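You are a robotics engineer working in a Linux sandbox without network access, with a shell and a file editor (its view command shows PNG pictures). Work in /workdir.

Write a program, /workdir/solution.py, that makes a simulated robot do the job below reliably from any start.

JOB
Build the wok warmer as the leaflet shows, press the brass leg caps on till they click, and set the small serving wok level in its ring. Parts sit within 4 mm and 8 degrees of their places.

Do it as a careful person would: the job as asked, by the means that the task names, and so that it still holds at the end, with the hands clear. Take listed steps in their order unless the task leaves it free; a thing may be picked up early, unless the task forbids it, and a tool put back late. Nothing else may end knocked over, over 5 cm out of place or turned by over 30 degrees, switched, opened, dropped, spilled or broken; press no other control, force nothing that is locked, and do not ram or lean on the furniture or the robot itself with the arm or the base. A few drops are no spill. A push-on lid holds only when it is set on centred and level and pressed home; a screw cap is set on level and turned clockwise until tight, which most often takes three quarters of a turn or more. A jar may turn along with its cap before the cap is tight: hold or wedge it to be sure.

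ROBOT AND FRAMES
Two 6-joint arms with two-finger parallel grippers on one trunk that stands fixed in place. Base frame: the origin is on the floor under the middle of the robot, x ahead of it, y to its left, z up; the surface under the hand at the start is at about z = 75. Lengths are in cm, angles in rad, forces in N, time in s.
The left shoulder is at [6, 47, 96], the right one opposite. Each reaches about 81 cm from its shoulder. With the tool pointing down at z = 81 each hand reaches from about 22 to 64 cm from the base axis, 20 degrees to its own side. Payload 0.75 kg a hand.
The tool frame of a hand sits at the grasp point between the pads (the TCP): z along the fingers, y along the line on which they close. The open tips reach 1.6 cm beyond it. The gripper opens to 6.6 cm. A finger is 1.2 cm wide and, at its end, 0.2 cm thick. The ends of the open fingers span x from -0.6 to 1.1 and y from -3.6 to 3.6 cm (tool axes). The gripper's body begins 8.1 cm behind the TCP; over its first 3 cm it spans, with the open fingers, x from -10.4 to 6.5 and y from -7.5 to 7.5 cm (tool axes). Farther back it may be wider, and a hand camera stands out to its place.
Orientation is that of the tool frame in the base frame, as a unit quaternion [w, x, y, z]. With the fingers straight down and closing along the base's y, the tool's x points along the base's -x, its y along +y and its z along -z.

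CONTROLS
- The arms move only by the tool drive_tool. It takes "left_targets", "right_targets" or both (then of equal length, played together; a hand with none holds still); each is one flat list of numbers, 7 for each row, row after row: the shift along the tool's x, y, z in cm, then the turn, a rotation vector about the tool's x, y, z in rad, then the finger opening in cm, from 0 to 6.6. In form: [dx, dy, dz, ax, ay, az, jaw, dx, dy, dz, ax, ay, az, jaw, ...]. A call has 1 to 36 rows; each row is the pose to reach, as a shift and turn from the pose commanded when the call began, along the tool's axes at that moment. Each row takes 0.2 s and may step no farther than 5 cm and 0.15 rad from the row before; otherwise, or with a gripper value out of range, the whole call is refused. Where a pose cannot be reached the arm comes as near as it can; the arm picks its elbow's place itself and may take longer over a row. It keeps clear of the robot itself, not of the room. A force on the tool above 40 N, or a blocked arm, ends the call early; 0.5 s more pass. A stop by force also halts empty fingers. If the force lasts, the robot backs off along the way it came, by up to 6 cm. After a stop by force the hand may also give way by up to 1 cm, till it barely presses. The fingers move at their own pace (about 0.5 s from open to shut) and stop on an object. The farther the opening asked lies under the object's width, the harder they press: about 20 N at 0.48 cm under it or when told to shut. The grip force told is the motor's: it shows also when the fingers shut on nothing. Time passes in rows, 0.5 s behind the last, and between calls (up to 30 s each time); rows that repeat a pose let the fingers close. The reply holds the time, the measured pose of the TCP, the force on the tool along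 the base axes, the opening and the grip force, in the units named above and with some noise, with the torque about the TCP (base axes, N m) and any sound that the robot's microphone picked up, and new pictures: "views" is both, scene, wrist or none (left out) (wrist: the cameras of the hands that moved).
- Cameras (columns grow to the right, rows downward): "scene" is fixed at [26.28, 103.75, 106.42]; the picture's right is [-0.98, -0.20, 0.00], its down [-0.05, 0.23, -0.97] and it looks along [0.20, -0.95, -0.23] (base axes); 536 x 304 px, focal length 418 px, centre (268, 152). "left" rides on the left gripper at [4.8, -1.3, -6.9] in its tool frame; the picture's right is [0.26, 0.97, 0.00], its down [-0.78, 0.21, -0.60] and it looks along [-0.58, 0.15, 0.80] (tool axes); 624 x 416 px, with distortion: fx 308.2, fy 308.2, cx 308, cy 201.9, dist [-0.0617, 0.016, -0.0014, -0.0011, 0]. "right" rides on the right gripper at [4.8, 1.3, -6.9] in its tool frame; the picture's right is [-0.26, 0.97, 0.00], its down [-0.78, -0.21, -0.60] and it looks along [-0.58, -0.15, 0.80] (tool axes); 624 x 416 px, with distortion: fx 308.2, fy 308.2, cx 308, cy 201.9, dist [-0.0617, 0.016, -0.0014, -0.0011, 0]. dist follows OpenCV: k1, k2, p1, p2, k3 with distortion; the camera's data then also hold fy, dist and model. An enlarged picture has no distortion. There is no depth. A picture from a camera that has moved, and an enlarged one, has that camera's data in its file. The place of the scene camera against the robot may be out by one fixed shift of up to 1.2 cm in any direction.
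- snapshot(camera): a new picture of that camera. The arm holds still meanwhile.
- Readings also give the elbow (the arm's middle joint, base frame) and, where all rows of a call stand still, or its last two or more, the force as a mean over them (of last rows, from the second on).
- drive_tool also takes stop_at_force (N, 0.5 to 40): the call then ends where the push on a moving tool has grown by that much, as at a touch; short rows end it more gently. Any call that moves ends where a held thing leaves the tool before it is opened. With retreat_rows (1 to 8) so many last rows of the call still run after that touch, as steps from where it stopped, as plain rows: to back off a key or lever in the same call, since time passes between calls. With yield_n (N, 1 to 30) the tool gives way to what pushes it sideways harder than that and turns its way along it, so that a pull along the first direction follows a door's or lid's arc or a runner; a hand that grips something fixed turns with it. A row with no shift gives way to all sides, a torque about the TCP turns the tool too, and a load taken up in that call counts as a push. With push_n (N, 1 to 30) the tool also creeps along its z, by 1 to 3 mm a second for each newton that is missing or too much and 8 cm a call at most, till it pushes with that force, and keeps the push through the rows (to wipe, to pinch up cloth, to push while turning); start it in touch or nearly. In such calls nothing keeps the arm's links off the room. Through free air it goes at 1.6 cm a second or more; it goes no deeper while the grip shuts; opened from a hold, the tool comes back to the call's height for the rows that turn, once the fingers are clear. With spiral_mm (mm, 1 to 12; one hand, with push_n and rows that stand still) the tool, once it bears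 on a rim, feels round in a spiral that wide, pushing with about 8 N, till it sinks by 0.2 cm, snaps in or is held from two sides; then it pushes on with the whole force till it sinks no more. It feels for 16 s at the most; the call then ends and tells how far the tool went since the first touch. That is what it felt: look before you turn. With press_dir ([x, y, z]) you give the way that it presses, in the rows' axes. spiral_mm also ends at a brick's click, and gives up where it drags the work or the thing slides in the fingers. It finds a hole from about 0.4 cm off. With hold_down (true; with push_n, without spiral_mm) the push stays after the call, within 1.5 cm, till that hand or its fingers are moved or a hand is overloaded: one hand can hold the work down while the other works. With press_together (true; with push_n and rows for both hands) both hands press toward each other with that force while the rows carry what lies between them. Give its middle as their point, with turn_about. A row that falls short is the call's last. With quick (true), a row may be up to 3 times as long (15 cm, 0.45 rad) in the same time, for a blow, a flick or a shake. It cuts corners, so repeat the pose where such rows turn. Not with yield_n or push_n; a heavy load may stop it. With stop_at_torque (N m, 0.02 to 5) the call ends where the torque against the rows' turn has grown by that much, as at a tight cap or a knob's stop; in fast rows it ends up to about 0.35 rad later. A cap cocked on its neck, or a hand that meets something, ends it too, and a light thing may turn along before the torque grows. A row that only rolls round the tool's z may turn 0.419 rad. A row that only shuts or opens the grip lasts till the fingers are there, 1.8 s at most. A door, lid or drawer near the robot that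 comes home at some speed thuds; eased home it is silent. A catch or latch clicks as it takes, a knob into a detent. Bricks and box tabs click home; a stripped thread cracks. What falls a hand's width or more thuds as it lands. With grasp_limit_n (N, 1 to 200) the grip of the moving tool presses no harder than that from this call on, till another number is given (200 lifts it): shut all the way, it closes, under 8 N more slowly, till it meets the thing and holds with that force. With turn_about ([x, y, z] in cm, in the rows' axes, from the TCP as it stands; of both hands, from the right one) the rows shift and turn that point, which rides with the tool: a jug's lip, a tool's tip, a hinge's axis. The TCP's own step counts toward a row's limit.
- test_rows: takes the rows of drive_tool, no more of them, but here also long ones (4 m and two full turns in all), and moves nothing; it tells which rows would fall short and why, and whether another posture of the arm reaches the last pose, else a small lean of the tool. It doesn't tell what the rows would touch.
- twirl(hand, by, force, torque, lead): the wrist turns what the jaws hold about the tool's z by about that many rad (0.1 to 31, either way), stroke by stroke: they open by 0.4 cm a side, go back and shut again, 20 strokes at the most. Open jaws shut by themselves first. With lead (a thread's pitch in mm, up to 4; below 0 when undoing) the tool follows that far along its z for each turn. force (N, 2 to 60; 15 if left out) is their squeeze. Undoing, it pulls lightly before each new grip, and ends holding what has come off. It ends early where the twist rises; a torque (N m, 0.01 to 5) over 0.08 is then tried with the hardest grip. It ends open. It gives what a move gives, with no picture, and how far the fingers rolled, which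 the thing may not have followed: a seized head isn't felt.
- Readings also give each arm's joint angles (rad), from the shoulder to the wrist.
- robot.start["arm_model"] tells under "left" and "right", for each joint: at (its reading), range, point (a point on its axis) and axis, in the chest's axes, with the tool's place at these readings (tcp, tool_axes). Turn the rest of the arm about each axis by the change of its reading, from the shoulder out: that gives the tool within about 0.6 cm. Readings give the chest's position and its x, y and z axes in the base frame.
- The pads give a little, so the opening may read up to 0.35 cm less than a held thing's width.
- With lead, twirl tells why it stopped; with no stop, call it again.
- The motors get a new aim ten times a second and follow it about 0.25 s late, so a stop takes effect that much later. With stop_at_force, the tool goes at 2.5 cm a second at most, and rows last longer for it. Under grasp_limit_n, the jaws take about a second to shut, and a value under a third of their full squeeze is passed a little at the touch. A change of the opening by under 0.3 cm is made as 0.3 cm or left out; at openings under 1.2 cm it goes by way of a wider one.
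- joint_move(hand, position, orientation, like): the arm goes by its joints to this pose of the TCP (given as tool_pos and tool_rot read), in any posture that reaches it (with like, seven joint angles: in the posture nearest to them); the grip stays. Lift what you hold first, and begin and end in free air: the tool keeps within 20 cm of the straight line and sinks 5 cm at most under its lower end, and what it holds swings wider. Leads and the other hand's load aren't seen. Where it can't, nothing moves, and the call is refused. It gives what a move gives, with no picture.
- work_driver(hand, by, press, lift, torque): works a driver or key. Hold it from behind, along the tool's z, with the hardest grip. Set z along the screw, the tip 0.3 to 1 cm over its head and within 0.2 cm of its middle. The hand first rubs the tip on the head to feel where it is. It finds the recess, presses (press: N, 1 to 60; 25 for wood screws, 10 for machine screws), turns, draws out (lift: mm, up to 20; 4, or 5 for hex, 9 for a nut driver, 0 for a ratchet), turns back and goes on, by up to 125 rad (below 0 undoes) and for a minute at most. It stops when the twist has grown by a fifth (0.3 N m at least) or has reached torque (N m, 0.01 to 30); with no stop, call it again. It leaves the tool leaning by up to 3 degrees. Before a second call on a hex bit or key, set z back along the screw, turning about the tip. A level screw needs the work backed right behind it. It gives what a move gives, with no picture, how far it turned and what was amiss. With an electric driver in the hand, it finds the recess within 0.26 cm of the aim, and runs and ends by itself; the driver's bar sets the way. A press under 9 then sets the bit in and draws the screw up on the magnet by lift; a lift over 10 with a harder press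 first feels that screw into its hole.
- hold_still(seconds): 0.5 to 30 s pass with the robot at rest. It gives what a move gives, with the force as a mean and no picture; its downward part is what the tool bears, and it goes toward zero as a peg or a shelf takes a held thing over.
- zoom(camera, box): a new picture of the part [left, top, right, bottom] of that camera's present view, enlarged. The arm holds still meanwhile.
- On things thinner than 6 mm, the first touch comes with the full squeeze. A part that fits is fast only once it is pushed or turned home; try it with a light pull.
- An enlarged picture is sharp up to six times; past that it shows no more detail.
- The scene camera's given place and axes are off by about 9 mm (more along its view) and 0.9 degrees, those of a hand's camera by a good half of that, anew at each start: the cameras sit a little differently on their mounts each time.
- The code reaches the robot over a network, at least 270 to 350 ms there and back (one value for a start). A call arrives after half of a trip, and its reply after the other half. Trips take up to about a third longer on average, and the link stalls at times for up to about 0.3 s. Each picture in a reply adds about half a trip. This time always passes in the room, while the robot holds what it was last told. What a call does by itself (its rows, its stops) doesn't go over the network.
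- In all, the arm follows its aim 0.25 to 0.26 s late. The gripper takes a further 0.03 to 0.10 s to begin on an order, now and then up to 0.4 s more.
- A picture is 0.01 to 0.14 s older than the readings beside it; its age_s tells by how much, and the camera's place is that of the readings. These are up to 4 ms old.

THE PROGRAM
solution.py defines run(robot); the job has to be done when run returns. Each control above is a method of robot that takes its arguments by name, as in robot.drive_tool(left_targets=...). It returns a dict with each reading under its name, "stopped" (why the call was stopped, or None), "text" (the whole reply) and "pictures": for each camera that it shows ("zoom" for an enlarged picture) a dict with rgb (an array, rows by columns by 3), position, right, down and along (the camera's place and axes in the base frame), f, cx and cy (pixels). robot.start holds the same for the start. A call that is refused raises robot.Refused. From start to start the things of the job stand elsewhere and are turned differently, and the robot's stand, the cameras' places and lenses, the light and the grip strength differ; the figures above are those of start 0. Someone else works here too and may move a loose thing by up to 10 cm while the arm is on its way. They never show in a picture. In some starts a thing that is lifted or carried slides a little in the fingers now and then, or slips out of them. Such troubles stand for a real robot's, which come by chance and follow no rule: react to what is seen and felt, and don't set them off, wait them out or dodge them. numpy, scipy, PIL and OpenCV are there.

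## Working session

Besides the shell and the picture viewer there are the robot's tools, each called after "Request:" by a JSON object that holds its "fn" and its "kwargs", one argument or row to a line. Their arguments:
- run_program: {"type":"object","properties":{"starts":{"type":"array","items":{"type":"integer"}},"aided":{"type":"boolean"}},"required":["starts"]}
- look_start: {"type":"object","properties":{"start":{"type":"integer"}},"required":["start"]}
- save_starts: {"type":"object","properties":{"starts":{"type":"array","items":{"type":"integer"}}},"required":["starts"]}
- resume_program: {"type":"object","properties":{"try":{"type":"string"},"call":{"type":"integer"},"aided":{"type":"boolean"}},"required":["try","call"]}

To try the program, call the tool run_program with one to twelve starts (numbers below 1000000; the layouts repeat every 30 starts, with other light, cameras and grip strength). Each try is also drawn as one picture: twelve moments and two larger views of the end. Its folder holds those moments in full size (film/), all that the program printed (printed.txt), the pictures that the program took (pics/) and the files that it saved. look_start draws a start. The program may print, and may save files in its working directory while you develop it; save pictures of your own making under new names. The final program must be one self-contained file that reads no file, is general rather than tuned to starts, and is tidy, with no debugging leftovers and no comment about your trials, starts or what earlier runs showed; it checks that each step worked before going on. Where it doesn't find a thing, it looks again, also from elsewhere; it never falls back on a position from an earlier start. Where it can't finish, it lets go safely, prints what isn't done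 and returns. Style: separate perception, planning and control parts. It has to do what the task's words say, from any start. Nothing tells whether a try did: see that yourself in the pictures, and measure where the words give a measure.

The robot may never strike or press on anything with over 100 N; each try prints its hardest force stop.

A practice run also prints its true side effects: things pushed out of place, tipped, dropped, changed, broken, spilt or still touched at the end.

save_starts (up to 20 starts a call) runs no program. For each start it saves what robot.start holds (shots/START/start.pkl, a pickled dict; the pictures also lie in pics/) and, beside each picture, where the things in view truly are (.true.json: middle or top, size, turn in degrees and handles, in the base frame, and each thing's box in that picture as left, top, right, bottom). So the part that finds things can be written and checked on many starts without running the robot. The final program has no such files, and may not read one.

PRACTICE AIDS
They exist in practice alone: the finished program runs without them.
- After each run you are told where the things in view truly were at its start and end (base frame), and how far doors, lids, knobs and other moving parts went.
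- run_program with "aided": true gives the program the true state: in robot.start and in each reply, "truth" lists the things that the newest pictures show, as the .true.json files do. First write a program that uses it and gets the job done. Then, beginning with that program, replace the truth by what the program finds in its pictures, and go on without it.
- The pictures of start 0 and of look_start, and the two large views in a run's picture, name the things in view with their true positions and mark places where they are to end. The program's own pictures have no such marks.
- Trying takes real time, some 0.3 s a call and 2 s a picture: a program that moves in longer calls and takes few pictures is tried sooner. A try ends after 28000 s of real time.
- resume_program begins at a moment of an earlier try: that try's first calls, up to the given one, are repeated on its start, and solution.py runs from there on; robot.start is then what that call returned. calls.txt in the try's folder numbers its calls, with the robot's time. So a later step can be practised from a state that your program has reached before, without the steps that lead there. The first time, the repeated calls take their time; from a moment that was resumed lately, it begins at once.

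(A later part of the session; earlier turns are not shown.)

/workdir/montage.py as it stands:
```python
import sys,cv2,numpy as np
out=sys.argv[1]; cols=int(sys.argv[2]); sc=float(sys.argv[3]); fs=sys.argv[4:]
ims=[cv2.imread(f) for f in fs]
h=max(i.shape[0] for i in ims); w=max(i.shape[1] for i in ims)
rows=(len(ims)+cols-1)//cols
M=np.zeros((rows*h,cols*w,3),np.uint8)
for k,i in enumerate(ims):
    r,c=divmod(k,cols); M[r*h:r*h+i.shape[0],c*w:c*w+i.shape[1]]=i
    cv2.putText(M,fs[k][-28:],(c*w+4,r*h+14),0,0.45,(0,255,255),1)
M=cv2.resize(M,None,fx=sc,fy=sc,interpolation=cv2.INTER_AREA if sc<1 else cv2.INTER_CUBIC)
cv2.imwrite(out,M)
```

```bash
mkdir -p /workdir/src; cd /workdir/src; cat > 10_geometry.py <<'E'
# ----------------------------------------------------------------------------
# Geometry: poses are 4 x 4 matrices, lengths in cm, angles in rad
# ----------------------------------------------------------------------------

UP = np.array([0.0, 0.0, 1.0])


def unit(v):
    v = np.asarray(v, float)
    return v / (np.linalg.norm(v, axis=-1, keepdims=True) + 1e-12)


def wrap(angle, period=2 * np.pi):
    return (angle + period / 2) % period - period / 2


def heading(angle):
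    return np.array([np.cos(angle), np.sin(angle), 0.0])


def azimuth(v):
    return np.arctan2(v[1], v[0])


def angle_between(a, b):
    return np.arccos(np.clip(unit(a) @ unit(b), -1, 1))


def pose(position=(0, 0, 0), rotation=None):
    T = np.eye(4)
    T[:3, 3] = position
    if rotation is not None:
        T[:3, :3] = rotation
    return T


def shift(x=0.0, y=0.0, z=0.0):
    return pose((x, y, z))


def turn(vector):
    return pose(rotation=cv2.Rodrigues(np.asarray(vector, float))[0])


def turn_x(a):
    c, s = np.cos(a), np.sin(a)
    return np.array([[1, 0, 0, 0], [0, c, -s, 0], [0, s, c, 0], [0, 0, 0, 1.0]])


def turn_y(a):
    c, s = np.cos(a), np.sin(a)
    return np.array([[c, 0, s, 0], [0, 1, 0, 0], [-s, 0, c, 0], [0, 0, 0, 1.0]])


def turn_z(a):
    c, s = np.cos(a), np.sin(a)
    return np.array([[c, -s, 0, 0], [s, c, 0, 0], [0, 0, 1, 0], [0, 0, 0, 1.0]])


def rotation_vector(T):
    return Rotation.from_matrix(T[:3, :3]).as_rotvec()


def inverse(T):
    return pose(-T[:3, :3].T @ T[:3, 3], T[:3, :3].T)


def apply(T, points):
    return np.asarray(points) @ T[:3, :3].T + T[:3, 3]


def twisted(T, twist):
    """T shifted by twist[:3] and turned about its own origin by twist[3:], in base axes."""
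    return pose(T[:3, 3] + twist[:3], turn(twist[3:])[:3, :3] @ T[:3, :3])


def difference(T, origin):
    """The twist that takes `origin` to T."""
    return np.r_[T[:3, 3] - origin[:3, 3], rotation_vector(T @ inverse(origin))]


def raised(T, height):
    return shift(z=height) @ T


def frame(position, z_axis, x_hint=(1.0, 0.0, 0.0)):
    """The pose with this z axis whose x axis lies nearest to the hint."""
    z = unit(z_axis)
    y = np.cross(z, x_hint)
    y = unit(y if np.linalg.norm(y) > 1e-6 else np.cross(z, (0.0, 1.0, 0.0)))
    return pose(position, np.stack([np.cross(y, z), y, z], 1))


def tilt_of(T):
    return angle_between(T[:3, 2], UP)


def yaw_of(T):
    return azimuth(T[:3, 0])


def tool_pose(position, facing, pitch=0.0):
    """A hand that points down, its camera looking toward `facing`, its tips swung ahead by `pitch`."""
    return pose(position) @ turn_z(facing) @ turn_y(np.pi - pitch)
E
cat > 20_kinematics.py <<'E'
# ----------------------------------------------------------------------------
# Kinematics of one arm, and its calibration
# ----------------------------------------------------------------------------

class Kinematics:
    """Nominal chain of an arm plus the errors found by calibration.

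    `errors` holds six joint offsets, a twist of the camera on the hand and a
    twist of the whole arm about the middle of the work area.
    """

    UPPER, ELBOW_OFFSET, FOREARM, HAND = 30.0, 5.955, 30.0, 19.97
    WORK_CENTRE = np.array([42.0, 0.0, 78.0])
    ERROR_SPREAD = np.array([0.02, 0.015, 0.015, 0.05, 0.04, 0.04,
                             0.4, 0.4, 0.4, 0.012, 0.012, 0.012,
                             0.6, 0.6, 0.6, 0.006, 0.006, 0.006])

    def __init__(self, side, start):
        model = start["arm_model"][side]
        self.sign = 1 if side == "right" else -1
        self.shoulder = np.array(model["point"][1]) + np.round(start["chest position"])
        self.low, self.high = np.delete(np.array(model["range"]), 2, 0).T
        tool = self.forward(np.delete(start[side + "_joint angles"], 2))
        self.given_mount = inverse(tool) @ given_camera_pose(start["pictures"][side])
        self.set_errors(np.zeros(18))

    def set_errors(self, errors):
        self.errors = np.array(errors, float)
        self.offsets = self.errors[:6]
        self.mount = twisted(self.given_mount, self.errors[6:12])
        centre = pose(self.WORK_CENTRE)
        self.placing = twisted(centre, self.errors[12:]) @ inverse(centre)

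    def links(self, q):
        """The nominal frames behind each of the six joints."""
        s = self.sign
        waist = pose(self.shoulder) @ turn_z(s * q[0])
        upper = waist @ turn_y(q[1])
        fore = upper @ shift(self.ELBOW_OFFSET, 0, self.UPPER) @ turn_y(q[2])
        rolled = fore @ shift(z=self.FOREARM) @ turn_z(s * q[3])
        bent = rolled @ turn_y(q[4])
        return waist, upper, fore, rolled, bent, bent @ turn_z(s * q[5])

    def forward(self, q):
        return self.links(q)[-1] @ shift(z=self.HAND)

    def jacobian(self, q, point):
        """Motion of a point of the hand and turn of the hand for each joint (6 x 6)."""
        links = self.links(q)
        axes = np.array([T[:3, 1] if k in (1, 2, 4) else self.sign * T[:3, 2] for k, T in enumerate(links)])
        origins = np.array([T[:3, 3] for T in links])
        return np.vstack([np.cross(axes, point - origins).T, axes.T])

    def backward(self, T):
        """Nominal joint angles (elbow up) for tool poses T (..., 4, 4); NaN beyond full stretch."""
        R = T[..., :3, :3]
        wrist = T[..., :3, 3] - self.HAND * R[..., 2] - self.shoulder
        x, y, z = wrist[..., 0], wrist[..., 1], wrist[..., 2]
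        upper, crank = np.hypot(self.UPPER, self.ELBOW_OFFSET), np.arctan2(self.ELBOW_OFFSET, self.UPPER)
        cosine = (x * x + y * y + z * z - upper ** 2 - self.FOREARM ** 2) / (2 * upper * self.FOREARM)
        bend = np.arccos(np.where(np.abs(cosine) < 1, cosine, np.nan))
        waist = np.arctan2(y, x)
        lean = (np.arctan2(np.hypot(x, y), z) - crank
                - np.arctan2(self.FOREARM * np.sin(bend), upper + self.FOREARM * np.cos(bend)))
        cw, sw, cf, sf = np.cos(waist), np.sin(waist), np.cos(lean + bend + crank), np.sin(lean + bend + crank)
        forearm_axes = np.stack([np.stack([cw * cf, sw * cf, -sf], -1), np.stack([-sw, cw, 0 * cw], -1),
                                 np.stack([cw * sf, sw * sf, cf], -1)], -2)
        M = forearm_axes @ R
        return np.stack([self.sign * waist, lean, bend + crank,
                         self.sign * np.arctan2(M[..., 1, 2], M[..., 0, 2]),
                         np.arccos(np.clip(M[..., 2, 2], -1, 1)),
                         self.sign * np.arctan2(M[..., 2, 1], -M[..., 2, 0])], -1)

    def tool(self, q):
        """Where the hand truly is at these joint readings."""
        return self.placing @ self.forward(q + self.offsets)

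    def camera(self, q):
        return self.tool(q) @ self.mount

    def joints(self, T):
        """The joint readings at which the hand truly is at T."""
        return self.backward(inverse(self.placing) @ T) - self.offsets

    def joints_of_picture(self, picture):
        return self.backward(given_camera_pose(picture) @ inverse(self.given_mount))

    def slack(self, T):
        """How far (rad) the poses T are from a joint's end or a singular posture; below 0 is out of reach."""
        q = self.joints(T)
        margins = np.concatenate([q - self.low, self.high - q, q[..., 2:3] - 0.3, q[..., 4:5] - 0.25,
                                  2.2 - np.abs(q[..., 3:4])], -1)
        return np.nan_to_num(margins.min(-1), nan=-1.0)


def given_camera_pose(picture):
    u, _, v = np.linalg.svd(np.array([picture["right"], picture["down"], picture["along"]], float).T)
    return pose(picture["position"], u @ v)
E
cat > ../dev/ctl1.py <<'E'
class Arm:
    BAND = np.array([3.0, 13.0, 8.0, 3.0, 3.5, 3.0]) * 1e-3
    def __init__(self, robot, side):
        self.robot, self.side = robot, side
        self.kin = Kinematics(side, robot.start)
        self.band = self.BAND.copy()
        self.read(robot.start)
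        self.aim = self.q.copy()
        self.way = np.zeros(6)
        self.jaw = 6.6
    def read(self, reply):
        self.reply = reply
        self.q = np.delete(reply[self.side + "_joint angles"], 2)
        self.width = reply[self.side + "_width"]
        self.force = np.array(reply.get(self.side + "_mean force", reply[self.side + "_wrist_force"]))
    @property
    def pose(self): return self.kin.tool(self.q)
    def send(self, aims, hold=1, **options):
        poses=[self.kin.forward(q) for q in aims]
        poses+=[poses[-1]]*hold; aims=list(aims)+[aims[-1]]*hold
        while poses:
            origin=inverse(self.kin.forward(self.aim)); rows=[]
            for T in poses[:36]:
                D=origin@T; w=rotation_vector(D)
                if np.linalg.norm(w)>2.8: break
                rows.append([*D[:3,3],*w,self.jaw])
            n=len(rows)
            reply=self.robot.drive_tool(**{self.side+"_targets":[float(v) for r in rows for v in r]},**options)
            self.read(reply); self.aim=np.array(aims[n-1]); poses=poses[n:]; aims=aims[n:]
            if reply['stopped'] or 'out of reach' in reply['text']: print('STOP',reply['stopped'],reply['text'][-400:]); break
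        return reply
    def follow(self, qs, free=True, hold=1, dead=0.0012, **options):
        q0=self.q.copy(); way=self.way.copy(); aims=[]; last=q0.copy(); aim=self.aim.copy()
        for q in qs:
            moving=np.abs(q-last)>dead
            way=np.where(moving,np.sign(q-last),way); last=np.where(moving,q,last)
            aim=np.where(moving,q+way*self.band,aim); aims.append(aim)
        dense=[];prev=self.aim
        for a in aims:
            d=difference(self.kin.forward(a),self.kin.forward(prev))
            n=int(np.ceil(max(np.linalg.norm(d[:3])/4.5,np.linalg.norm(d[3:])/0.135,1e-6)))
            dense+=[prev+(a-prev)*(k+1)/n for k in range(n)];prev=a
        reply=self.send(dense,hold,**options)
        if free:
            moved=(np.abs(self.q-q0)>0.002)&(last!=q0)
            surprise=self.aim-self.q-way*self.band
            flipped=moved&(way*self.way<0)&(np.abs(self.q-q0).max()<0.15)
            self.band=np.clip(self.band+0.15*flipped*way*surprise,0.5*self.BAND,2*self.BAND)
            self.aim=np.where(moved,self.q+way*self.band,np.clip(self.aim,self.q-self.band,self.q+self.band))
        self.way=way
        return reply
    def line(self,T,step=2.5,**k):
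        A=self.pose;d=difference(T,A)
        n=int(np.ceil(max(np.linalg.norm(d[:3])/step,np.linalg.norm(d[3:])/0.11,1e-6)))
        Ts=np.array([twisted(A,d*(i+1)/n) for i in range(n)])
        assert self.kin.slack(Ts).min()>-0.02,('unreachable',self.kin.slack(Ts))
        return self.follow(self.kin.joints(Ts),**k)
    def swing(self,T,**k):
        q=self.kin.joints(T);assert self.kin.slack(T)>0,('unreachable',q)
        n=int(np.ceil(np.abs(q-self.q).max()/0.12))
        return self.follow([self.q+(q-self.q)*(i+1)/n for i in range(n)],**k)
    def settle(self,T,tol=0.07,tries=5):
        errs=[]
        for i in range(tries+1):
            d=difference(self.pose,T);errs.append(d[:3].round(2).tolist())
            if np.linalg.norm(d[:3])<tol or i==tries: break
            self.line(T)
        print('settle',errs,np.degrees(d[3:]).round(2),(self.band*1000).round(1))
    def grip(self,jaw,**k):
        self.jaw=jaw;return self.send([self.aim],1,**k)
LOG=[]
def log(tag,**k): LOG.append(dict(tag=tag,**k))
def save(): pickle.dump(LOG,open('log.pkl','wb'))
def snap(arm,tag,box=None,**k):
    r=arm.robot.snapshot(camera=arm.side) if box is None else arm.robot.zoom(camera=arm.side,box=[int(b) for b in box])
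    pic=list(r['pictures'].values())[0]
    log(tag,pic=pic,side=arm.side,T=arm.kin.camera(arm.kin.joints_of_picture(pic)),tools={a.side:a.pose for a in ARMS},widths={a.side:a.width for a in ARMS},mount=arm.kin.mount,truth=r.get('truth'),**k)
def pixel(arm,X):
    Y=apply(inverse(arm.kin.camera(arm.q)),X);return Y[:2]/Y[2]*308.2+[308,202]
def box_at(arm,X,z):
    u=pixel(arm,X);w=np.array([312,208])/z;u=np.clip(u,w,[624,416]-w);return [*(u-w),*(u+w)]
def look_pose(arm,X,dist,facing,pitch,pix=(308,120)):
    T=tool_pose([0,0,0],facing,pitch);C=T@arm.kin.mount
    ray=unit([(pix[0]-308)/308.2,(pix[1]-202)/308.2,1])
    return pose(np.array(X)-apply(C,ray*dist))@T
ARMS=[]
def truth(r,name): return [t for t in r['truth'] if t['name'].endswith(name)]
def arms19(robot):
    L,R=Arm(robot,'left'),Arm(robot,'right');ARMS[:]=[L,R]
    L.kin.set_errors(CAL19['left']);R.kin.set_errors(CAL19['right']);return L,R
E
cat > ../dev/hdr.py <<'E'
import numpy as np, cv2, pickle, time
from scipy.spatial.transform import Rotation
from scipy.optimize import least_squares
np.set_printoptions(precision=3,suppress=True,linewidth=170)
E
cd ../dev; cat > a4.py <<'E'
for f in('hdr.py','../src/10_geometry.py','../src/20_kinematics.py'): exec(open(f).read())
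st=pickle.load(open('../shots/19/start.pkl','rb'))
res=pickle.load(open('cal_006_start19.pkl','rb'))
out={}
for side in('left','right'):
    K=Kinematics(side,st);D=[r for r in res if r['side']==side and r['score']>150]
    qs=[K.backward(pose(r['p0'],r['R0'])@inverse(K.given_mount)) for r in D]
    print(np.std([q-r['q'] for q,r in zip(qs,D)],0)*1000,np.mean([q-r['q'] for q,r in zip(qs,D)],0)*1000)
    for j in range(6): print(j,abs(np.mean(np.exp(2j*np.pi*np.array([r['q'][j] for r in D])/(2*np.pi/4096)))),end=' ')
    def f(x):
        K.set_errors(x*K.ERROR_SPREAD)
        o=[difference(K.camera(q)@shift(z=25),pose(r['p'],r['R'])@shift(z=25))/[.03,.03,.03,.002,.002,.002] for q,r in zip(qs,D)]
        return np.r_[np.concatenate(o),x]
    s=least_squares(f,np.zeros(18),loss='soft_l1');print('\n',s.x,np.median(abs(s.fun[:-18].reshape(-1,6)),0)*1.48)
    out[side]=(s.x*K.ERROR_SPREAD).round(5).tolist()
open('cal19.py','w').write('CAL19=%r\n'%out)
E
python3 a4.py
cat > e3.py <<'E'
def run(robot):
    t0=time.time()
    L,R=arms19(robot)
    # own fingers against the table
    R.swing(tool_pose([30,-32,100],0.3))
    for a,X in((L,[60,8,75]),):
        a.swing(look_pose(a,X,22,-0.6,0.2))
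        for j in(6.6,4,2,0):
            a.grip(j);snap(a,'fingers');print(a.width,a.reply[a.side+'_grasp_force'])
    L.grip(6.6)
    # right hand seen by the left camera
    X=np.array([42,-4,97.])
    L.swing(look_pose(L,X+[0,0,6],34,-1.57+0.26,0.9,(308,170)),hold=2)
    for facing in(0,1.57,3.0,-1.0):
        R.swing(tool_pose(X,facing),hold=2)
        for j in(6.6,0):
            R.grip(j);snap(L,'hand',box_at(L,X+[0,0,7],1.8))
            if facing<2 and facing>-.5: snap(L,'tips',box_at(L,X+[0,0,2],5))
    L.swing(tool_pose([30,30,100],-0.5))
    # fine positioning
    rng=np.random.default_rng(0)
    for k in range(6):
        T=tool_pose([rng.uniform(32,45),rng.uniform(-10,10),rng.uniform(88,95)],rng.uniform(.5,1.5),rng.uniform(.3,.7))
        R.swing(T);R.settle(T)
        for i in range(3):
            T=raised(T,-1);R.line(T,step=.5);print('   down',difference(R.pose,T)[:3].round(2))
    # contact stiffness on the bare table
    for X,facing,pitch in(([32,-40,78],0.2,0),([40,-5,78],0.9,0.5)):
        X=np.array([27.5,-12,78.]) if pitch else np.array([27.5,-36,78.])
        T=tool_pose(X,facing,pitch)
        R.swing(raised(T,12));R.line(raised(T,1));R.line(T);R.settle(T)
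        for i in range(16):
            T=raised(T,-0.5);q=R.kin.joints(T)
            R.send([q+R.way*R.band],2)
            print('press',T[:3,3].round(2),R.pose[:3,3].round(2),'lag',((R.aim-R.q)*1000).round(1),R.force,R.reply['right_torque'])
            log('press',q=R.q,aim=R.aim,F=R.force,M=R.reply['right_torque'])
            if R.force[2]>25: break
        T=tool_pose(X+[0,0,12],facing,pitch)
        R.follow([R.kin.joints(raised(T,-h)) for h in(14,12,10,8,6,4,2,0)])
    save();print('real',time.time()-t0)
E
cat hdr.py ../src/10_geometry.py ../src/20_kinematics.py ctl1.py cal19.py e3.py > ../solution.py
```

```text
[1.314 2.319 3.679 1.454 2.206 2.422] [ 0.539  0.932  0.368  0.112 -0.821  0.413]
0 0.2495942192837812 1 0.1368466215032287 2 0.09674034362191539 3 0.15399124557107474 4 0.05215374150000547 5 0.06572751136935744 
 [-0.408  0.258  0.218  0.785  0.078 -1.308 -1.211  0.193  0.481  1.042  1.151  0.248  0.787  0.463  0.575 -0.013 -0.588 -0.349] [0.661 0.646 0.723 0.853 0.588 0.344]
[1.24  4.057 8.076 1.138 3.696 2.114] [-1.182  1.61  -3.299 -0.81   0.448 -1.533]
0 0.11834039458269723 1 0.30126965970954483 2 0.07450517272637606 3 0.07777309089578403 4 0.10785105096513457 5 0.17982356772514999 
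 [-1.33   0.288  0.354  1.18   0.434  0.763  0.536 -0.092 -1.757  0.366  1.126  0.219  0.453 -0.107  0.718  0.727 -0.239 -0.008] [1.033 1.205 1.464 1.545 0.95  0.473]
```

Request:
{"fn": "run_program", "kwargs": {
  "starts": [19],
  "aided": true
}}

```text
start 19: the program crashed; ended at 161 s after 100 calls; force stops 1, the hardest at 49 N; side effects: none; picture: runs/007_start19/film.png
truly, at the start (base frame, cm): iron warmer base middle [38.8, 7.3, 76.1], turned -95.0 degrees; burner holder middle [31.4, -24.9, 77.0], turned 168.0 degrees; blue fuel cell middle [50.8, -8.8, 77.6], turned 95.0 degrees; brass flame collar middle [44.4, -30.5, 76.5], turned -86.0 degrees; green wind plate middle [53.9, -13.8, 78.7], turned 4.0 degrees; green wind plate middle [54.8, -27.8, 78.7], turned 4.0 degrees; warmer leg middle [62.7, -11.3, 80.6], turned -86.0 degrees; warmer leg middle [63.1, -17.2, 80.6], turned -86.0 degrees; warmer leg middle [63.5, -23.2, 80.6], turned -86.0 degrees; warmer leg middle [63.9, -29.2, 80.6], turned -86.0 degrees; black wok ring middle [39.3, 35.2, 77.4], turned -94.0 degrees; small serving wok middle [59.7, 33.6, 79.0], turned -94.0 degrees; brass leg cap middle [35.3, -13.0, 76.6], turned -86.0 degrees; brass leg cap middle [43.3, -16.5, 76.6], turned -55.0 degrees; brass leg cap middle [50.4, -23.9, 76.6], turned 41.0 degrees; brass leg cap middle [63.9, -33.4, 76.6], turned 93.0 degrees
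truly, at the end (base frame, cm): iron warmer base middle [38.8, 7.3, 76.1], turned -95.0 degrees; burner holder middle [31.4, -24.9, 77.0], turned 168.0 degrees; blue fuel cell middle [50.8, -8.8, 77.6], turned 95.0 degrees; brass flame collar middle [44.4, -30.5, 76.5], turned -86.0 degrees; green wind plate middle [53.9, -13.8, 78.7], turned 4.0 degrees; green wind plate middle [54.3, -20.8, 78.7], turned 4.0 degrees; green wind plate middle [54.8, -27.8, 78.7], turned 4.0 degrees; warmer leg middle [62.7, -11.3, 80.6], turned -86.0 degrees; warmer leg middle [63.1, -17.2, 80.6], turned -86.0 degrees; warmer leg middle [63.5, -23.2, 80.6], turned -86.0 degrees; warmer leg middle [63.9, -29.2, 80.6], turned -86.0 degrees; black wok ring middle [39.3, 35.2, 77.4], turned -94.0 degrees; small serving wok middle [59.7, 33.6, 79.0], turned -94.0 degrees; brass leg cap middle [35.3, -13.0, 76.6], turned -86.0 degrees; brass leg cap middle [43.3, -16.5, 76.6], turned -55.0 degrees; brass leg cap middle [50.4, -23.9, 76.6], turned 41.0 degrees
tle [[-0.11, -0.07, 0.21], [-0.06, 0.03, -0.15], [0.11, 0.03, 0.17], [0.11, 0.09, 0.3], [0.05, -0.0, -0.12], [0.02, -0.12, -0.03]] [-0.31  0.   -0.42] [ 2.2 12.2  6.2  1.5  1.8  1.5]
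   down [ 0.    0.19 -0.05]
   down [-0.05  0.07  0.01]
   down [-0.03 -0.08  0.07]
settle [[0.08, 0.09, -0.15], [-0.03, -0.11, -0.57], [-0.03, -0.05, -0.01]] [-0.04  0.09  0.03] [ 2.2 11.5  6.1  1.5  2.5  1.5]
   down [ 0.11 -0.04  0.36]
   down [0.01 0.04 0.05]
   down [ 0.   -0.06  0.03]
settle [[0.11, -0.0, -0.09], [0.1, 0.07, 0.13], [-0.18, -0.11, -0.12], [0.05, 0.05, 0.05], [-0.02, 0.02, -0.07], [0.25, 0.08, 0.13]] [ 0.07 -0.61 -0.05] [1.6 8.9 6.  2.6 2.6 1.5]
press [ 27.5 -36.   77.5] [ 27.76 -35.81  77.89] lag [ 0.1  6.3 -4.4 -4.1  0.7 10.7] [-0.53  0.56  2.57] [-0.15, 0.12, 0.05]
press [ 27.5 -36.   77. ] [ 27.82 -35.78  77.43] lag [ 0.1  7.8 -3.6 -4.5  0.5  8. ] [ 0.3  -0.02  2.89] [-0.06, 0.17, -0.05]
press [ 27.5 -36.   76.5] [ 27.84 -35.77  76.98] lag [ 0.   9.4 -3.2 -3.9 -1.6  8.4] [-0.21  0.17  3.06] [-0.12, 0.16, -0.04]
press [ 27.5 -36.   76. ] [ 27.87 -35.8   76.64] lag [-0.1 16.2 -3.1  1.7 -8.4  4.8] [-3.02 -1.62 18.33] [-0.18, 0.43, -0.06]
STOP stopped in row 3 (right hand): the force on the tool passed its limit at 49 N (the readings are from after the stop); the commanded pose is now the measured one  [16.69, -41.12, 123.99]
right joints allow a turn about the tool's z of: [2.793, -3.316]
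chest position: [0.0, 0.04, 95.99]
chest axes: [[1.0, 0.0, 0.0003], [0.0, 1.0, -0.0002], [-0.0003, 0.0002, 1.0]]
stops so far: 1, the hardest at 49 N
stopped in row 3 (right hand): the force on the tool passed its limit at 49 N (the readings are from after the stop); the commanded pose is now the measured one
press [ 27.5 -36.   75.5] [ 27.92 -36.    76.64] lag [  9.9  37.2  -3.5  -4.8 -31.1   7.2] [-8.93 -3.97 39.53] [-0.09, 0.19, 0.02]
Traceback (most recent call last):
  File "solution.py", line 328, in run
    R.swing(raised(T,12));R.line(raised(T,1));R.line(T);R.settle(T)
                          ~~~~~~^^^^^^^^^^^^^
  File "solution.py", line 262, in line
    assert self.kin.slack(Ts).min()>-0.02,('unreachable',self.kin.slack(Ts))
           ^^^^^^^^^^^^^^^^^^^^^^^^^^^^^^
AssertionError: ('unreachable', array([ 0.093,  0.018, -0.054, -0.121, -0.174]))
```

```bash
cd /workdir; d=$(ls -d runs/* | tail -1); cat $d/printed.txt; python3 montage.py m.png 4 0.75 $(ls $d/pics/*.png | grep -v 000_)
```

```text
6.59 0.1
4.0 0.2
2.0 0.1
0.0 25.4
settle [[0.02, -0.15, 0.42], [0.02, 0.18, 0.11], [0.08, -0.3, -0.2], [0.21, 0.02, 0.1], [0.09, 0.04, 0.01], [0.02, -0.07, -0.1]] [-0.33  0.17 -0.08] [ 2.9 12.9  7.   1.5  2.9  2.6]
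   down [-0.14  0.05  0.08]
   down [-0.04  0.01 -0.06]
   down [0.07 0.08 0.07]
settle [[-0.05, -0.05, -0.19], [0.0, 0.01, -0.07]] [-0.2  -0.18 -0.01] [ 2.8 13.4  7.   1.5  2.9  2.6]
   down [-0.01 -0.06  0.06]
   down [-0.06  0.13 -0.07]
   down [0.   0.11 0.28]
settle [[-0.09, -0.16, -0.04], [-0.06, -0.03, -0.23], [0.01, 0.03, 0.12], [0.13, 0.1, 0.16], [-0.06, -0.0, -0.18], [0.01, -0.09, -0.11]] [-0.36  0.06 -0.04] [ 2.7 12.8  6.2  1.5  2.   1.6]
   down [0.04 0.08 0.07]
   down [-0.16 -0.05  0.05]
   down [-0.02  0.05 -0.03]
settle [[-0.11, 0.22, 0.04], [0.36, -0.21, -0.08], [0.01, -0.05, -0.11], [-0.07, 0.03, -0.22], [0.02, -0.06, -0.03], [-0.0, 0.0, -0.03]] [ 0.2   0.09 -0.11] [ 2.2 12.6  6.3  1.5  1.8  1.5]
   down [ 0.05 -0.04  0.37]
   down [ 0.09 -0.03 -0.  ]
   down [ 0.12  0.03 -0.1 ]
settle [[-0.11, -0.07, 0.21], [-0.06, 0.03, -0.15], [0.11, 0.03, 0.17], [0.11, 0.09, 0.3], [0.05, -0.0, -0.12], [0.02, -0.12, -0.03]] [-0.31  0.   -0.42] [ 2.2 12.2  6.2  1.5  1.8  1.5]
   down [ 0.    0.19 -0.05]
   down [-0.05  0.07  0.01]
   down [-0.03 -0.08  0.07]
settle [[0.08, 0.09, -0.15], [-0.03, -0.11, -0.57], [-0.03, -0.05, -0.01]] [-0.04  0.09  0.03] [ 2.2 11.5  6.1  1.5  2.5  1.5]
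   down [ 0.11 -0.04  0.36]
   down [0.01 0.04 0.05]
   down [ 0.   -0.06  0.03]
settle [[0.11, -0.0, -0.09], [0.1, 0.07, 0.13], [-0.18, -0.11, -0.12], [0.05, 0.05, 0.05], [-0.02, 0.02, -0.07], [0.25, 0.08, 0.13]] [ 0.07 -0.61 -0.05] [1.6 8.9 6.  2.6 2.6 1.5]
press [ 27.5 -36.   77.5] [ 27.76 -35.81  77.89] lag [ 0.1  6.3 -4.4 -4.1  0.7 10.7] [-0.53  0.56  2.57] [-0.15, 0.12, 0.05]
press [ 27.5 -36.   77. ] [ 27.82 -35.78  77.43] lag [ 0.1  7.8 -3.6 -4.5  0.5  8. ] [ 0.3  -0.02  2.89] [-0.06, 0.17, -0.05]
press [ 27.5 -36.   76.5] [ 27.84 -35.77  76.98] lag [ 0.   9.4 -3.2 -3.9 -1.6  8.4] [-0.21  0.17  3.06] [-0.12, 0.16, -0.04]
press [ 27.5 -36.   76. ] [ 27.87 -35.8   76.64] lag [-0.1 16.2 -3.1  1.7 -8.4  4.8] [-3.02 -1.62 18.33] [-0.18, 0.43, -0.06]
STOP stopped in row 3 (right hand): the force on the tool passed its limit at 49 N (the readings are from after the stop); the commanded pose is now the measured one  [16.69, -41.12, 123.99]
right joints allow a turn about the tool's z of: [2.793, -3.316]
chest position: [0.0, 0.04, 95.99]
chest axes: [[1.0, 0.0, 0.0003], [0.0, 1.0, -0.0002], [-0.0003, 0.0002, 1.0]]
stops so far: 1, the hardest at 49 N
stopped in row 3 (right hand): the force on the tool passed its limit at 49 N (the readings are from after the stop); the commanded pose is now the measured one
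press [ 27.5 -36.   75.5] [ 27.92 -36.    76.64] lag [  9.9  37.2  -3.5  -4.8 -31.1   7.2] [-8.93 -3.97 39.53] [-0.09, 0.19, 0.02]
Traceback (most recent call last):
  File "solution.py", line 328, in run
    R.swing(raised(T,12));R.line(raised(T,1));R.line(T);R.settle(T)
                          ~~~~~~^^^^^^^^^^^^^
  File "solution.py", line 262, in line
    assert self.kin.slack(Ts).min()>-0.02,('unreachable',self.kin.slack(Ts))
           ^^^^^^^^^^^^^^^^^^^^^^^^^^^^^^
AssertionError: ('unreachable', array([ 0.093,  0.018, -0.054, -0.121, -0.174]))
```

View /workdir/m.png

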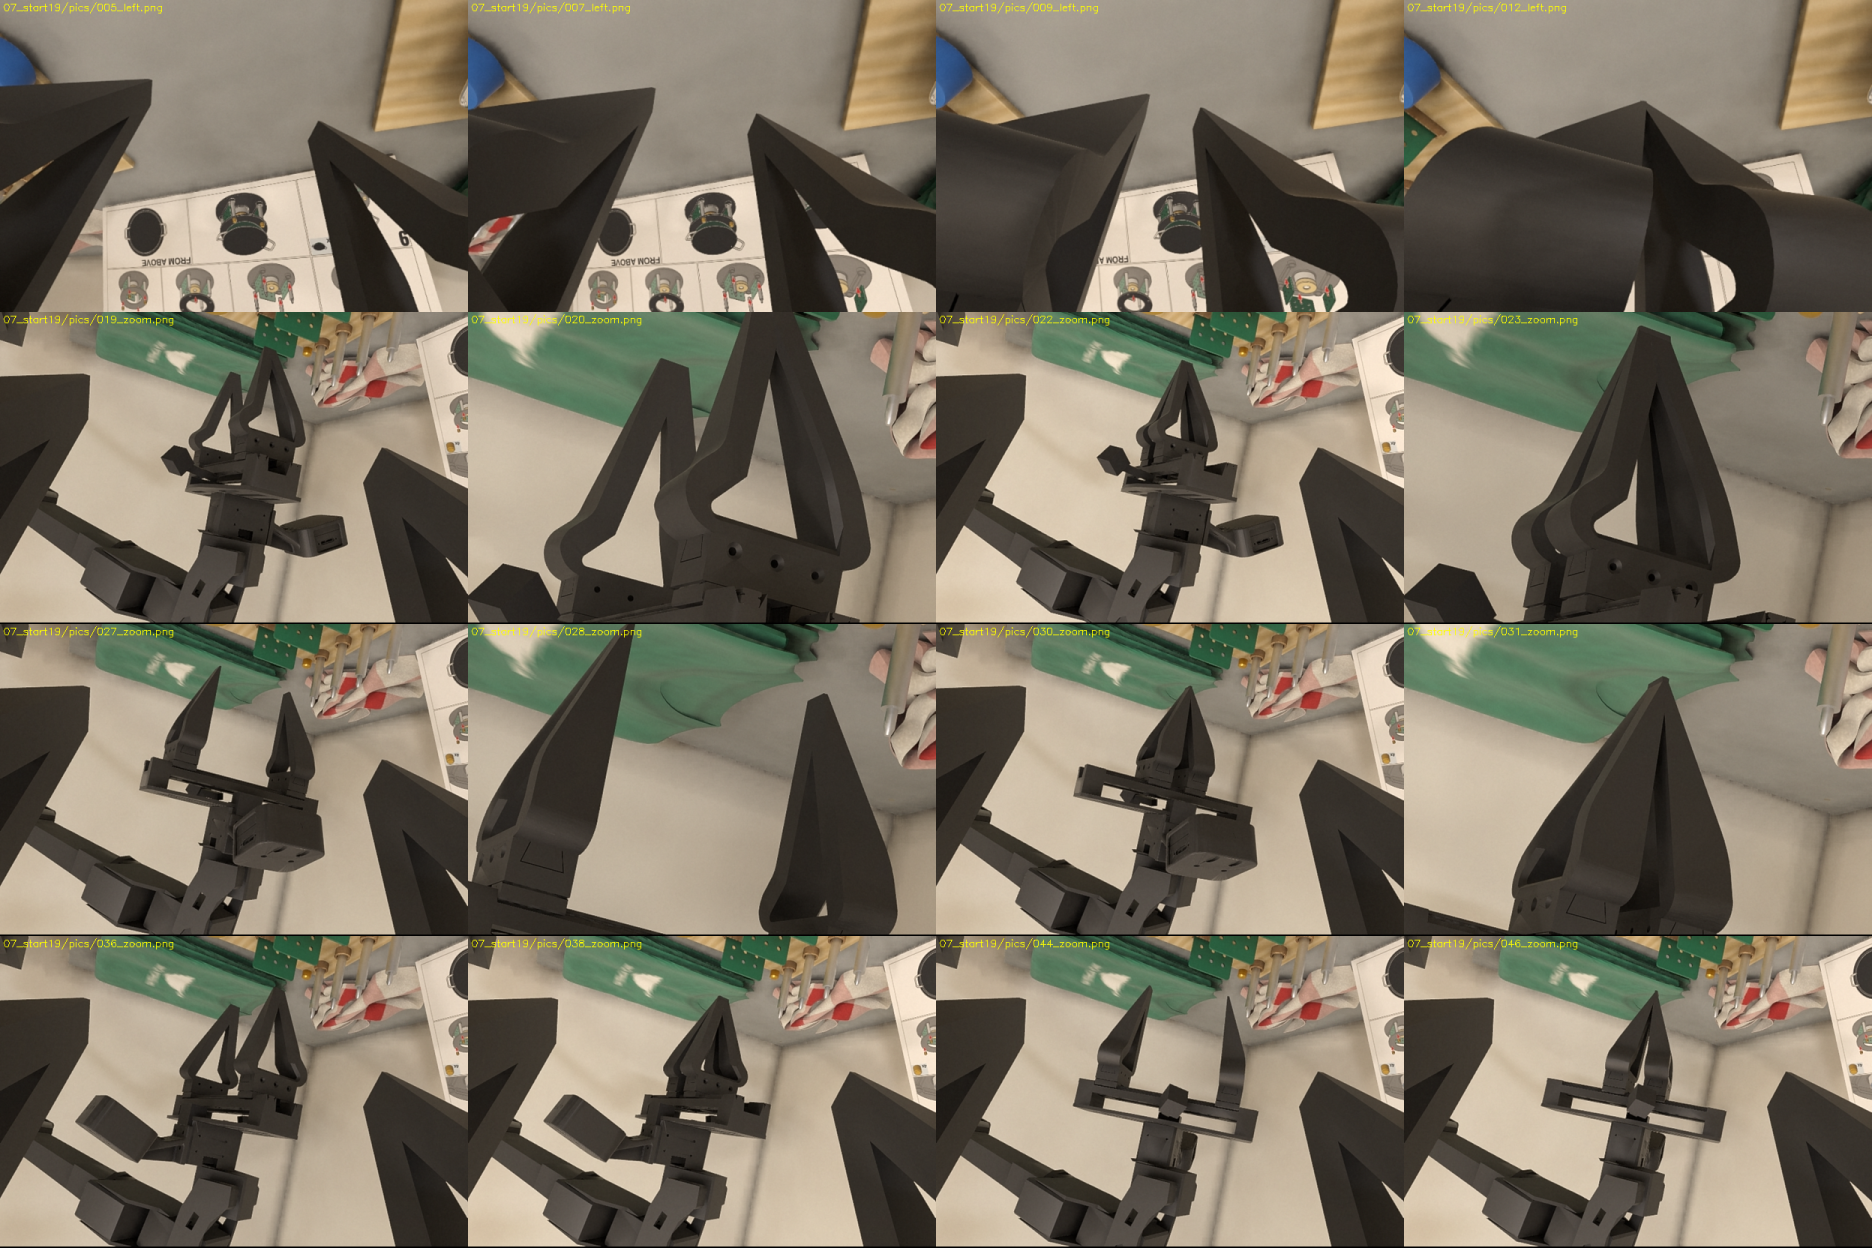

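```bash
cd /workdir/src; python3 - <<'E'
s=open('20_kinematics.py').read()
s=s.replace('''        tool = self.forward(np.delete(start[side + "_joint angles"], 2))
        self.given_mount = inverse(tool) @ given_camera_pose(start["pictures"][side])
''','''        self.side = side
        self.given_mount = inverse(given_tool_pose(start, side)) @ given_camera_pose(start["pictures"][side])
''')
s=s.replace('''    def joints_of_picture(self, picture):''','''    def joints_of_reply(self, reply):
        """Joint readings, sharpened with the finer reading of the tool's pose."""
        q = np.delete(reply[self.side + "_joint angles"], 2)
        T = self.forward(q)
        weights = np.repeat([1 / 0.01, 1 / 0.0006], 3)
        A = np.vstack([self.jacobian(q, T[:3, 3]) * weights[:, None], np.eye(6) / 0.0007])
        b = np.r_[difference(given_tool_pose(reply, self.side), T) * weights, np.zeros(6)]
        return q + np.linalg.lstsq(A, b, rcond=None)[0]

    def joints_of_picture(self, picture):''')
s+='''

def given_tool_pose(reply, side):
    w, x, y, z = reply[side + "_tool_rot"]
    return pose(reply[side + "_tool_pos"], Rotation.from_quat([x, y, z, w]).as_matrix())
'''
open('20_kinematics.py','w').write(s)
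E
cd ../dev; sed -i 's/self.q = np.delete(reply\[self.side + "_joint angles"\], 2)/self.q = self.kin.joints_of_reply(reply)/' ctl1.py; python3 a4.py
cat > a5.py <<'E'
for f in('hdr.py','../src/10_geometry.py','../src/20_kinematics.py'): exec(open(f).read())
L=pickle.load(open('../runs/006_start19/log.pkl','rb'))
for side in('left','right'):
    K=Kinematics(side,L[0]['r'])
    D=[difference(inverse(given_tool_pose(e['r'],side))@given_camera_pose(e['r']['pictures'][side]),K.given_mount) for e in L if e['tag']=='cal' and e['side']==side]
    print(np.mean(D,0)*100,np.std(D,0)*100)
    D=[K.joints_of_reply(e['r'])-np.delete(e['r'][side+'_joint angles'],2) for e in L[1:]]
    print(np.mean(D,0)*1000,np.std(D,0)*1000)
E
python3 a5.py
cat > e4.py <<'E'
def run(robot):
    t0=time.time()
    try: body(robot)
    finally: save();print('real',time.time()-t0)
def body(robot):
    t0=time.time()
    L,R=arms19(robot)
    R.swing(tool_pose([30,-32,100],0.3))
    X=np.array([42,-4,93.])
    L.swing(look_pose(L,X+[0,0,5],30,-1.57+0.26,1.05,(308,130)),hold=2)
    for facing in(0,1.57,3.0,-1.57):
        R.swing(tool_pose(X,facing),hold=2)
        snap(L,'hand',box_at(L,X+[0,0,7],1.8))
        snap(L,'tips',box_at(L,X+[0,0,1.5],4))
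    print('t',time.time()-t0,R.reply['t'])
    L.swing(tool_pose([30,30,100],-0.5))
    # friction: ramps in every joint at once
    T=tool_pose([42,0,92],0.9,0.5);R.swing(T);q=R.aim.copy()
    for sgn,n in((1,10),(-1,22),(1,22)):
        for k in range(n):
            q=q+sgn*np.array([1,3,-2,1,1,1])*1e-3
            R.send([q],0);log('ramp',q=R.q,aim=R.aim,F=R.force,t=R.reply['t'])
    print('t',time.time()-t0,R.reply['t'])
    # close-ups
    B=pose([38.8,7.3,75])@turn_z(np.radians(-95))
    for X,d,pitch in(([5.515,-5.515,2.2],13,0.1),([5.8,-3.6,1.9],13,0.1),([5.515,-5.515,2.2],13,0.6),([5.8,-3.6,1.9],13,0.6)):
        X=apply(B,X);R.swing(raised(R.pose,3));R.swing(look_pose(R,X,d+3,1.0,pitch,(316,200)),hold=2);snap(R,'close',box_at(R,X,6),X=X)
    R.swing(tool_pose([36,-10,98],0.5,0.3))
    # pick a leg, show it
    def show(tag,X0):
        for T in(tool_pose([42,-6,96],1.3,0.6),tool_pose([42,-6,96],1.0,1.5)):
            R.swing(T,hold=2);X=apply(R.pose,X0)
            L.swing(look_pose(L,X,20,-1.1,0.95,(308,120)),hold=2)
            snap(L,tag,box_at(L,X,2.5));snap(R,tag+'_own')
        L.swing(tool_pose([30,30,100],-0.5))
    for tag,X,facing,pitch,X0,jaw in(('leg',[63.5,-23.2,82.3],0.4,0.5,[1.2,0,2],3.5),('plate',[54.3,-20.8,81.0],np.radians(4),0.0,[0,0,2],3)):
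        T=tool_pose(X,facing,pitch)
        R.grip(jaw);R.swing(raised(T,8));R.line(raised(T,4));R.settle(raised(T,4),0.12,2);snap(R,tag+'_pre');R.line(T,step=1);R.settle(T,0.12,2);snap(R,tag+'_at')
        R.grip(0);print(tag,R.width,R.reply['right_grasp_force']);T=R.pose
        R.line(raised(T,2),step=.7);R.line(raised(T,12))
        print([t for t in R.robot.snapshot(camera='right')['truth'] if tag in t['name']])
        show(tag,X0)
        R.swing(raised(T,12));R.line(raised(T,2.5));R.settle(raised(T,1.8),0.1,3);R.line(T,step=.5);print('back',difference(R.pose,T),R.force)
        R.grip(jaw);R.line(raised(T,10))
        print([t for t in R.robot.snapshot(camera='right')['truth'] if tag in t['name']])
    T=tool_pose([35.3,-13.0,77.75],0.8)
    R.swing(raised(T,8));R.line(raised(T,3));R.settle(raised(T,3),.12,2);R.line(T,step=1);snap(R,'cap_at');R.grip(0);print('cap',R.width);T=R.pose
    R.line(raised(T,12));show('cap',[0,0,1.3])
    R.swing(raised(T,8));R.line(raised(T,.1));R.grip(6.6);R.line(raised(T,10))
    T=tool_pose([44.4,-30.5,77.65],1.5)
    R.swing(raised(T,8));R.line(raised(T,3));R.settle(raised(T,3),.12,2);R.line(T,step=1);snap(R,'collar_at');R.grip(0);print('collar',R.width);T=R.pose
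    R.line(raised(T,12));show('collar',[0,0,1.3])
    R.swing(raised(T,8));R.line(raised(T,.1));R.grip(6.6);R.line(raised(T,10))
E
cat hdr.py ../src/10_geometry.py ../src/20_kinematics.py ctl1.py cal19.py e4.py > ../solution.py
```

```text
[1.105 1.839 2.838 0.945 1.799 1.775] [ 0.873  0.562  0.244 -0.211 -0.756  1.911]
0 0.2495942192837812 1 0.1368466215032287 2 0.09674034362191539 3 0.15399124557107474 4 0.05215374150000547 5 0.06572751136935744 
 [-0.408  0.256  0.218  0.785  0.078 -1.308 -1.21   0.194  0.483  1.044  1.153  0.248  0.786  0.466  0.572 -0.006 -0.583 -0.35 ] [0.643 0.656 0.719 0.854 0.591 0.343]
[1.234 4.176 8.365 1.392 3.801 2.287] [-1.267  1.944 -3.487 -1.322  0.029 -1.426]
0 0.11834039458269723 1 0.30126965970954483 2 0.07450517272637606 3 0.07777309089578403 4 0.10785105096513457 5 0.17982356772514999 
 [-1.329  0.289  0.354  1.181  0.434  0.762  0.537 -0.094 -1.758  0.367  1.129  0.22   0.454 -0.107  0.719  0.729 -0.243 -0.008] [1.055 1.214 1.465 1.537 0.95  0.473]
[-3.126 -2.735  1.075  0.055  0.084 -0.057] [3.454 4.211 1.914 0.098 0.091 0.084]
[-0.497 -0.021  0.065 -0.101 -0.424  0.514] [0.676 0.426 0.429 0.522 0.423 0.55 ]
[  2.943 -10.21    0.817   0.174  -0.015  -0.092] [3.942 6.07  2.22  0.087 0.083 0.095]
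[-0.041  0.066  0.026 -0.457 -0.144  0.568] [0.512 0.479 0.402 0.696 0.474 0.55 ]
```

Request:
{"fn": "run_program", "kwargs": {
  "starts": [19],
  "aided": true
}}

```text
start 19: the program crashed; ended at 109 s after 78 calls; force stops 0; side effects: none; picture: runs/008_start19/film.png
truly, at the start (base frame, cm): iron warmer base middle [38.8, 7.3, 76.1], turned -95.0 degrees; burner holder middle [31.4, -24.9, 77.0], turned 168.0 degrees; blue fuel cell middle [50.8, -8.8, 77.6], turned 95.0 degrees; brass flame collar middle [44.4, -30.5, 76.5], turned -86.0 degrees; green wind plate middle [53.9, -13.8, 78.7], turned 4.0 degrees; green wind plate middle [54.8, -27.8, 78.7], turned 4.0 degrees; warmer leg middle [62.7, -11.3, 80.6], turned -86.0 degrees; warmer leg middle [63.1, -17.2, 80.6], turned -86.0 degrees; warmer leg middle [63.5, -23.2, 80.6], turned -86.0 degrees; warmer leg middle [63.9, -29.2, 80.6], turned -86.0 degrees; black wok ring middle [39.3, 35.2, 77.4], turned -94.0 degrees; small serving wok middle [59.7, 33.6, 79.0], turned -94.0 degrees; brass leg cap middle [35.3, -13.0, 76.6], turned -86.0 degrees; brass leg cap middle [43.3, -16.5, 76.6], turned -55.0 degrees; brass leg cap middle [50.4, -23.9, 76.6], turned 41.0 degrees; brass leg cap middle [63.9, -33.4, 76.6], turned 93.0 degrees
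truly, at the end (base frame, cm): iron warmer base middle [44.7, 5.4, 76.1], turned -95.0 degrees; burner holder middle [31.4, -24.9, 77.0], turned 168.0 degrees; blue fuel cell middle [50.8, -8.8, 77.6], turned 95.0 degrees; brass flame collar middle [44.4, -30.5, 76.5], turned -86.0 degrees; green wind plate middle [53.9, -13.8, 78.7], turned 4.0 degrees; green wind plate middle [54.8, -27.8, 78.7], turned 4.0 degrees; warmer leg middle [62.7, -11.3, 80.6], turned -86.0 degrees; warmer leg middle [63.1, -17.2, 80.6], turned -86.0 degrees; warmer leg middle [63.5, -23.2, 80.6], turned -86.0 degrees; warmer leg middle [63.9, -29.2, 80.6], turned -86.0 degrees; black wok ring middle [39.3, 35.2, 77.4], turned -94.0 degrees; small serving wok middle [59.7, 33.6, 79.0], turned -94.0 degrees; brass leg cap middle [35.3, -13.0, 76.6], turned -86.0 degrees; brass leg cap middle [43.3, -16.5, 76.6], turned -55.0 degrees; warmer parts board middle [49.3, -21.1, 76.0], turned -86.0 degrees; serving wok board middle [49.3, 34.4, 76.0], turned -94.0 degrees
t 39.228429555892944 31.6
t 96.73465371131897 99.5
real 107.10516691207886
Traceback (most recent call last):
  File "solution.py", line 314, in run
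    try: body(robot)
         ~~~~^^^^^^^
  File "solution.py", line 338, in body
    X=apply(B,X);R.swing(raised(R.pose,3));R.swing(look_pose(R,X,d+3,1.0,pitch,(316,200)),hold=2);snap(R,'close',box_at(R,X,6),X=X)
                                           ~~~~~~~^^^^^^^^^^^^^^^^^^^^^^^^^^^^^^^^^^^^^^^^^^^^^^^
  File "solution.py", line 279, in swing
    q=self.kin.joints(T);assert self.kin.slack(T)>0,('unreachable',q)
                                ^^^^^^^^^^^^^^^^^^^
AssertionError: ('unreachable', array([ 1.16 ,  0.516,  1.953, -0.873,  0.087,  0.891]))
```

```bash
cd /workdir; d=$(ls -d runs/* | tail -1); cat $d/printed.txt | cut -c1-330; python3 montage.py m.png 4 0.75 $(ls $d/pics/*.png | grep -v 000_ | tail -n +9)
```

```text
t 39.228429555892944 31.6
t 96.73465371131897 99.5
real 107.10516691207886
Traceback (most recent call last):
  File "solution.py", line 314, in run
    try: body(robot)
         ~~~~^^^^^^^
  File "solution.py", line 338, in body
    X=apply(B,X);R.swing(raised(R.pose,3));R.swing(look_pose(R,X,d+3,1.0,pitch,(316,200)),hold=2);snap(R,'close',box_at(R,X,6),X=X)
                                           ~~~~~~~^^^^^^^^^^^^^^^^^^^^^^^^^^^^^^^^^^^^^^^^^^^^^^^
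  File "solution.py", line 279, in swing
    q=self.kin.joints(T);assert self.kin.slack(T)>0,('unreachable',q)
                                ^^^^^^^^^^^^^^^^^^^
AssertionError: ('unreachable', array([ 1.16 ,  0.516,  1.953, -0.873,  0.087,  0.891]))
```

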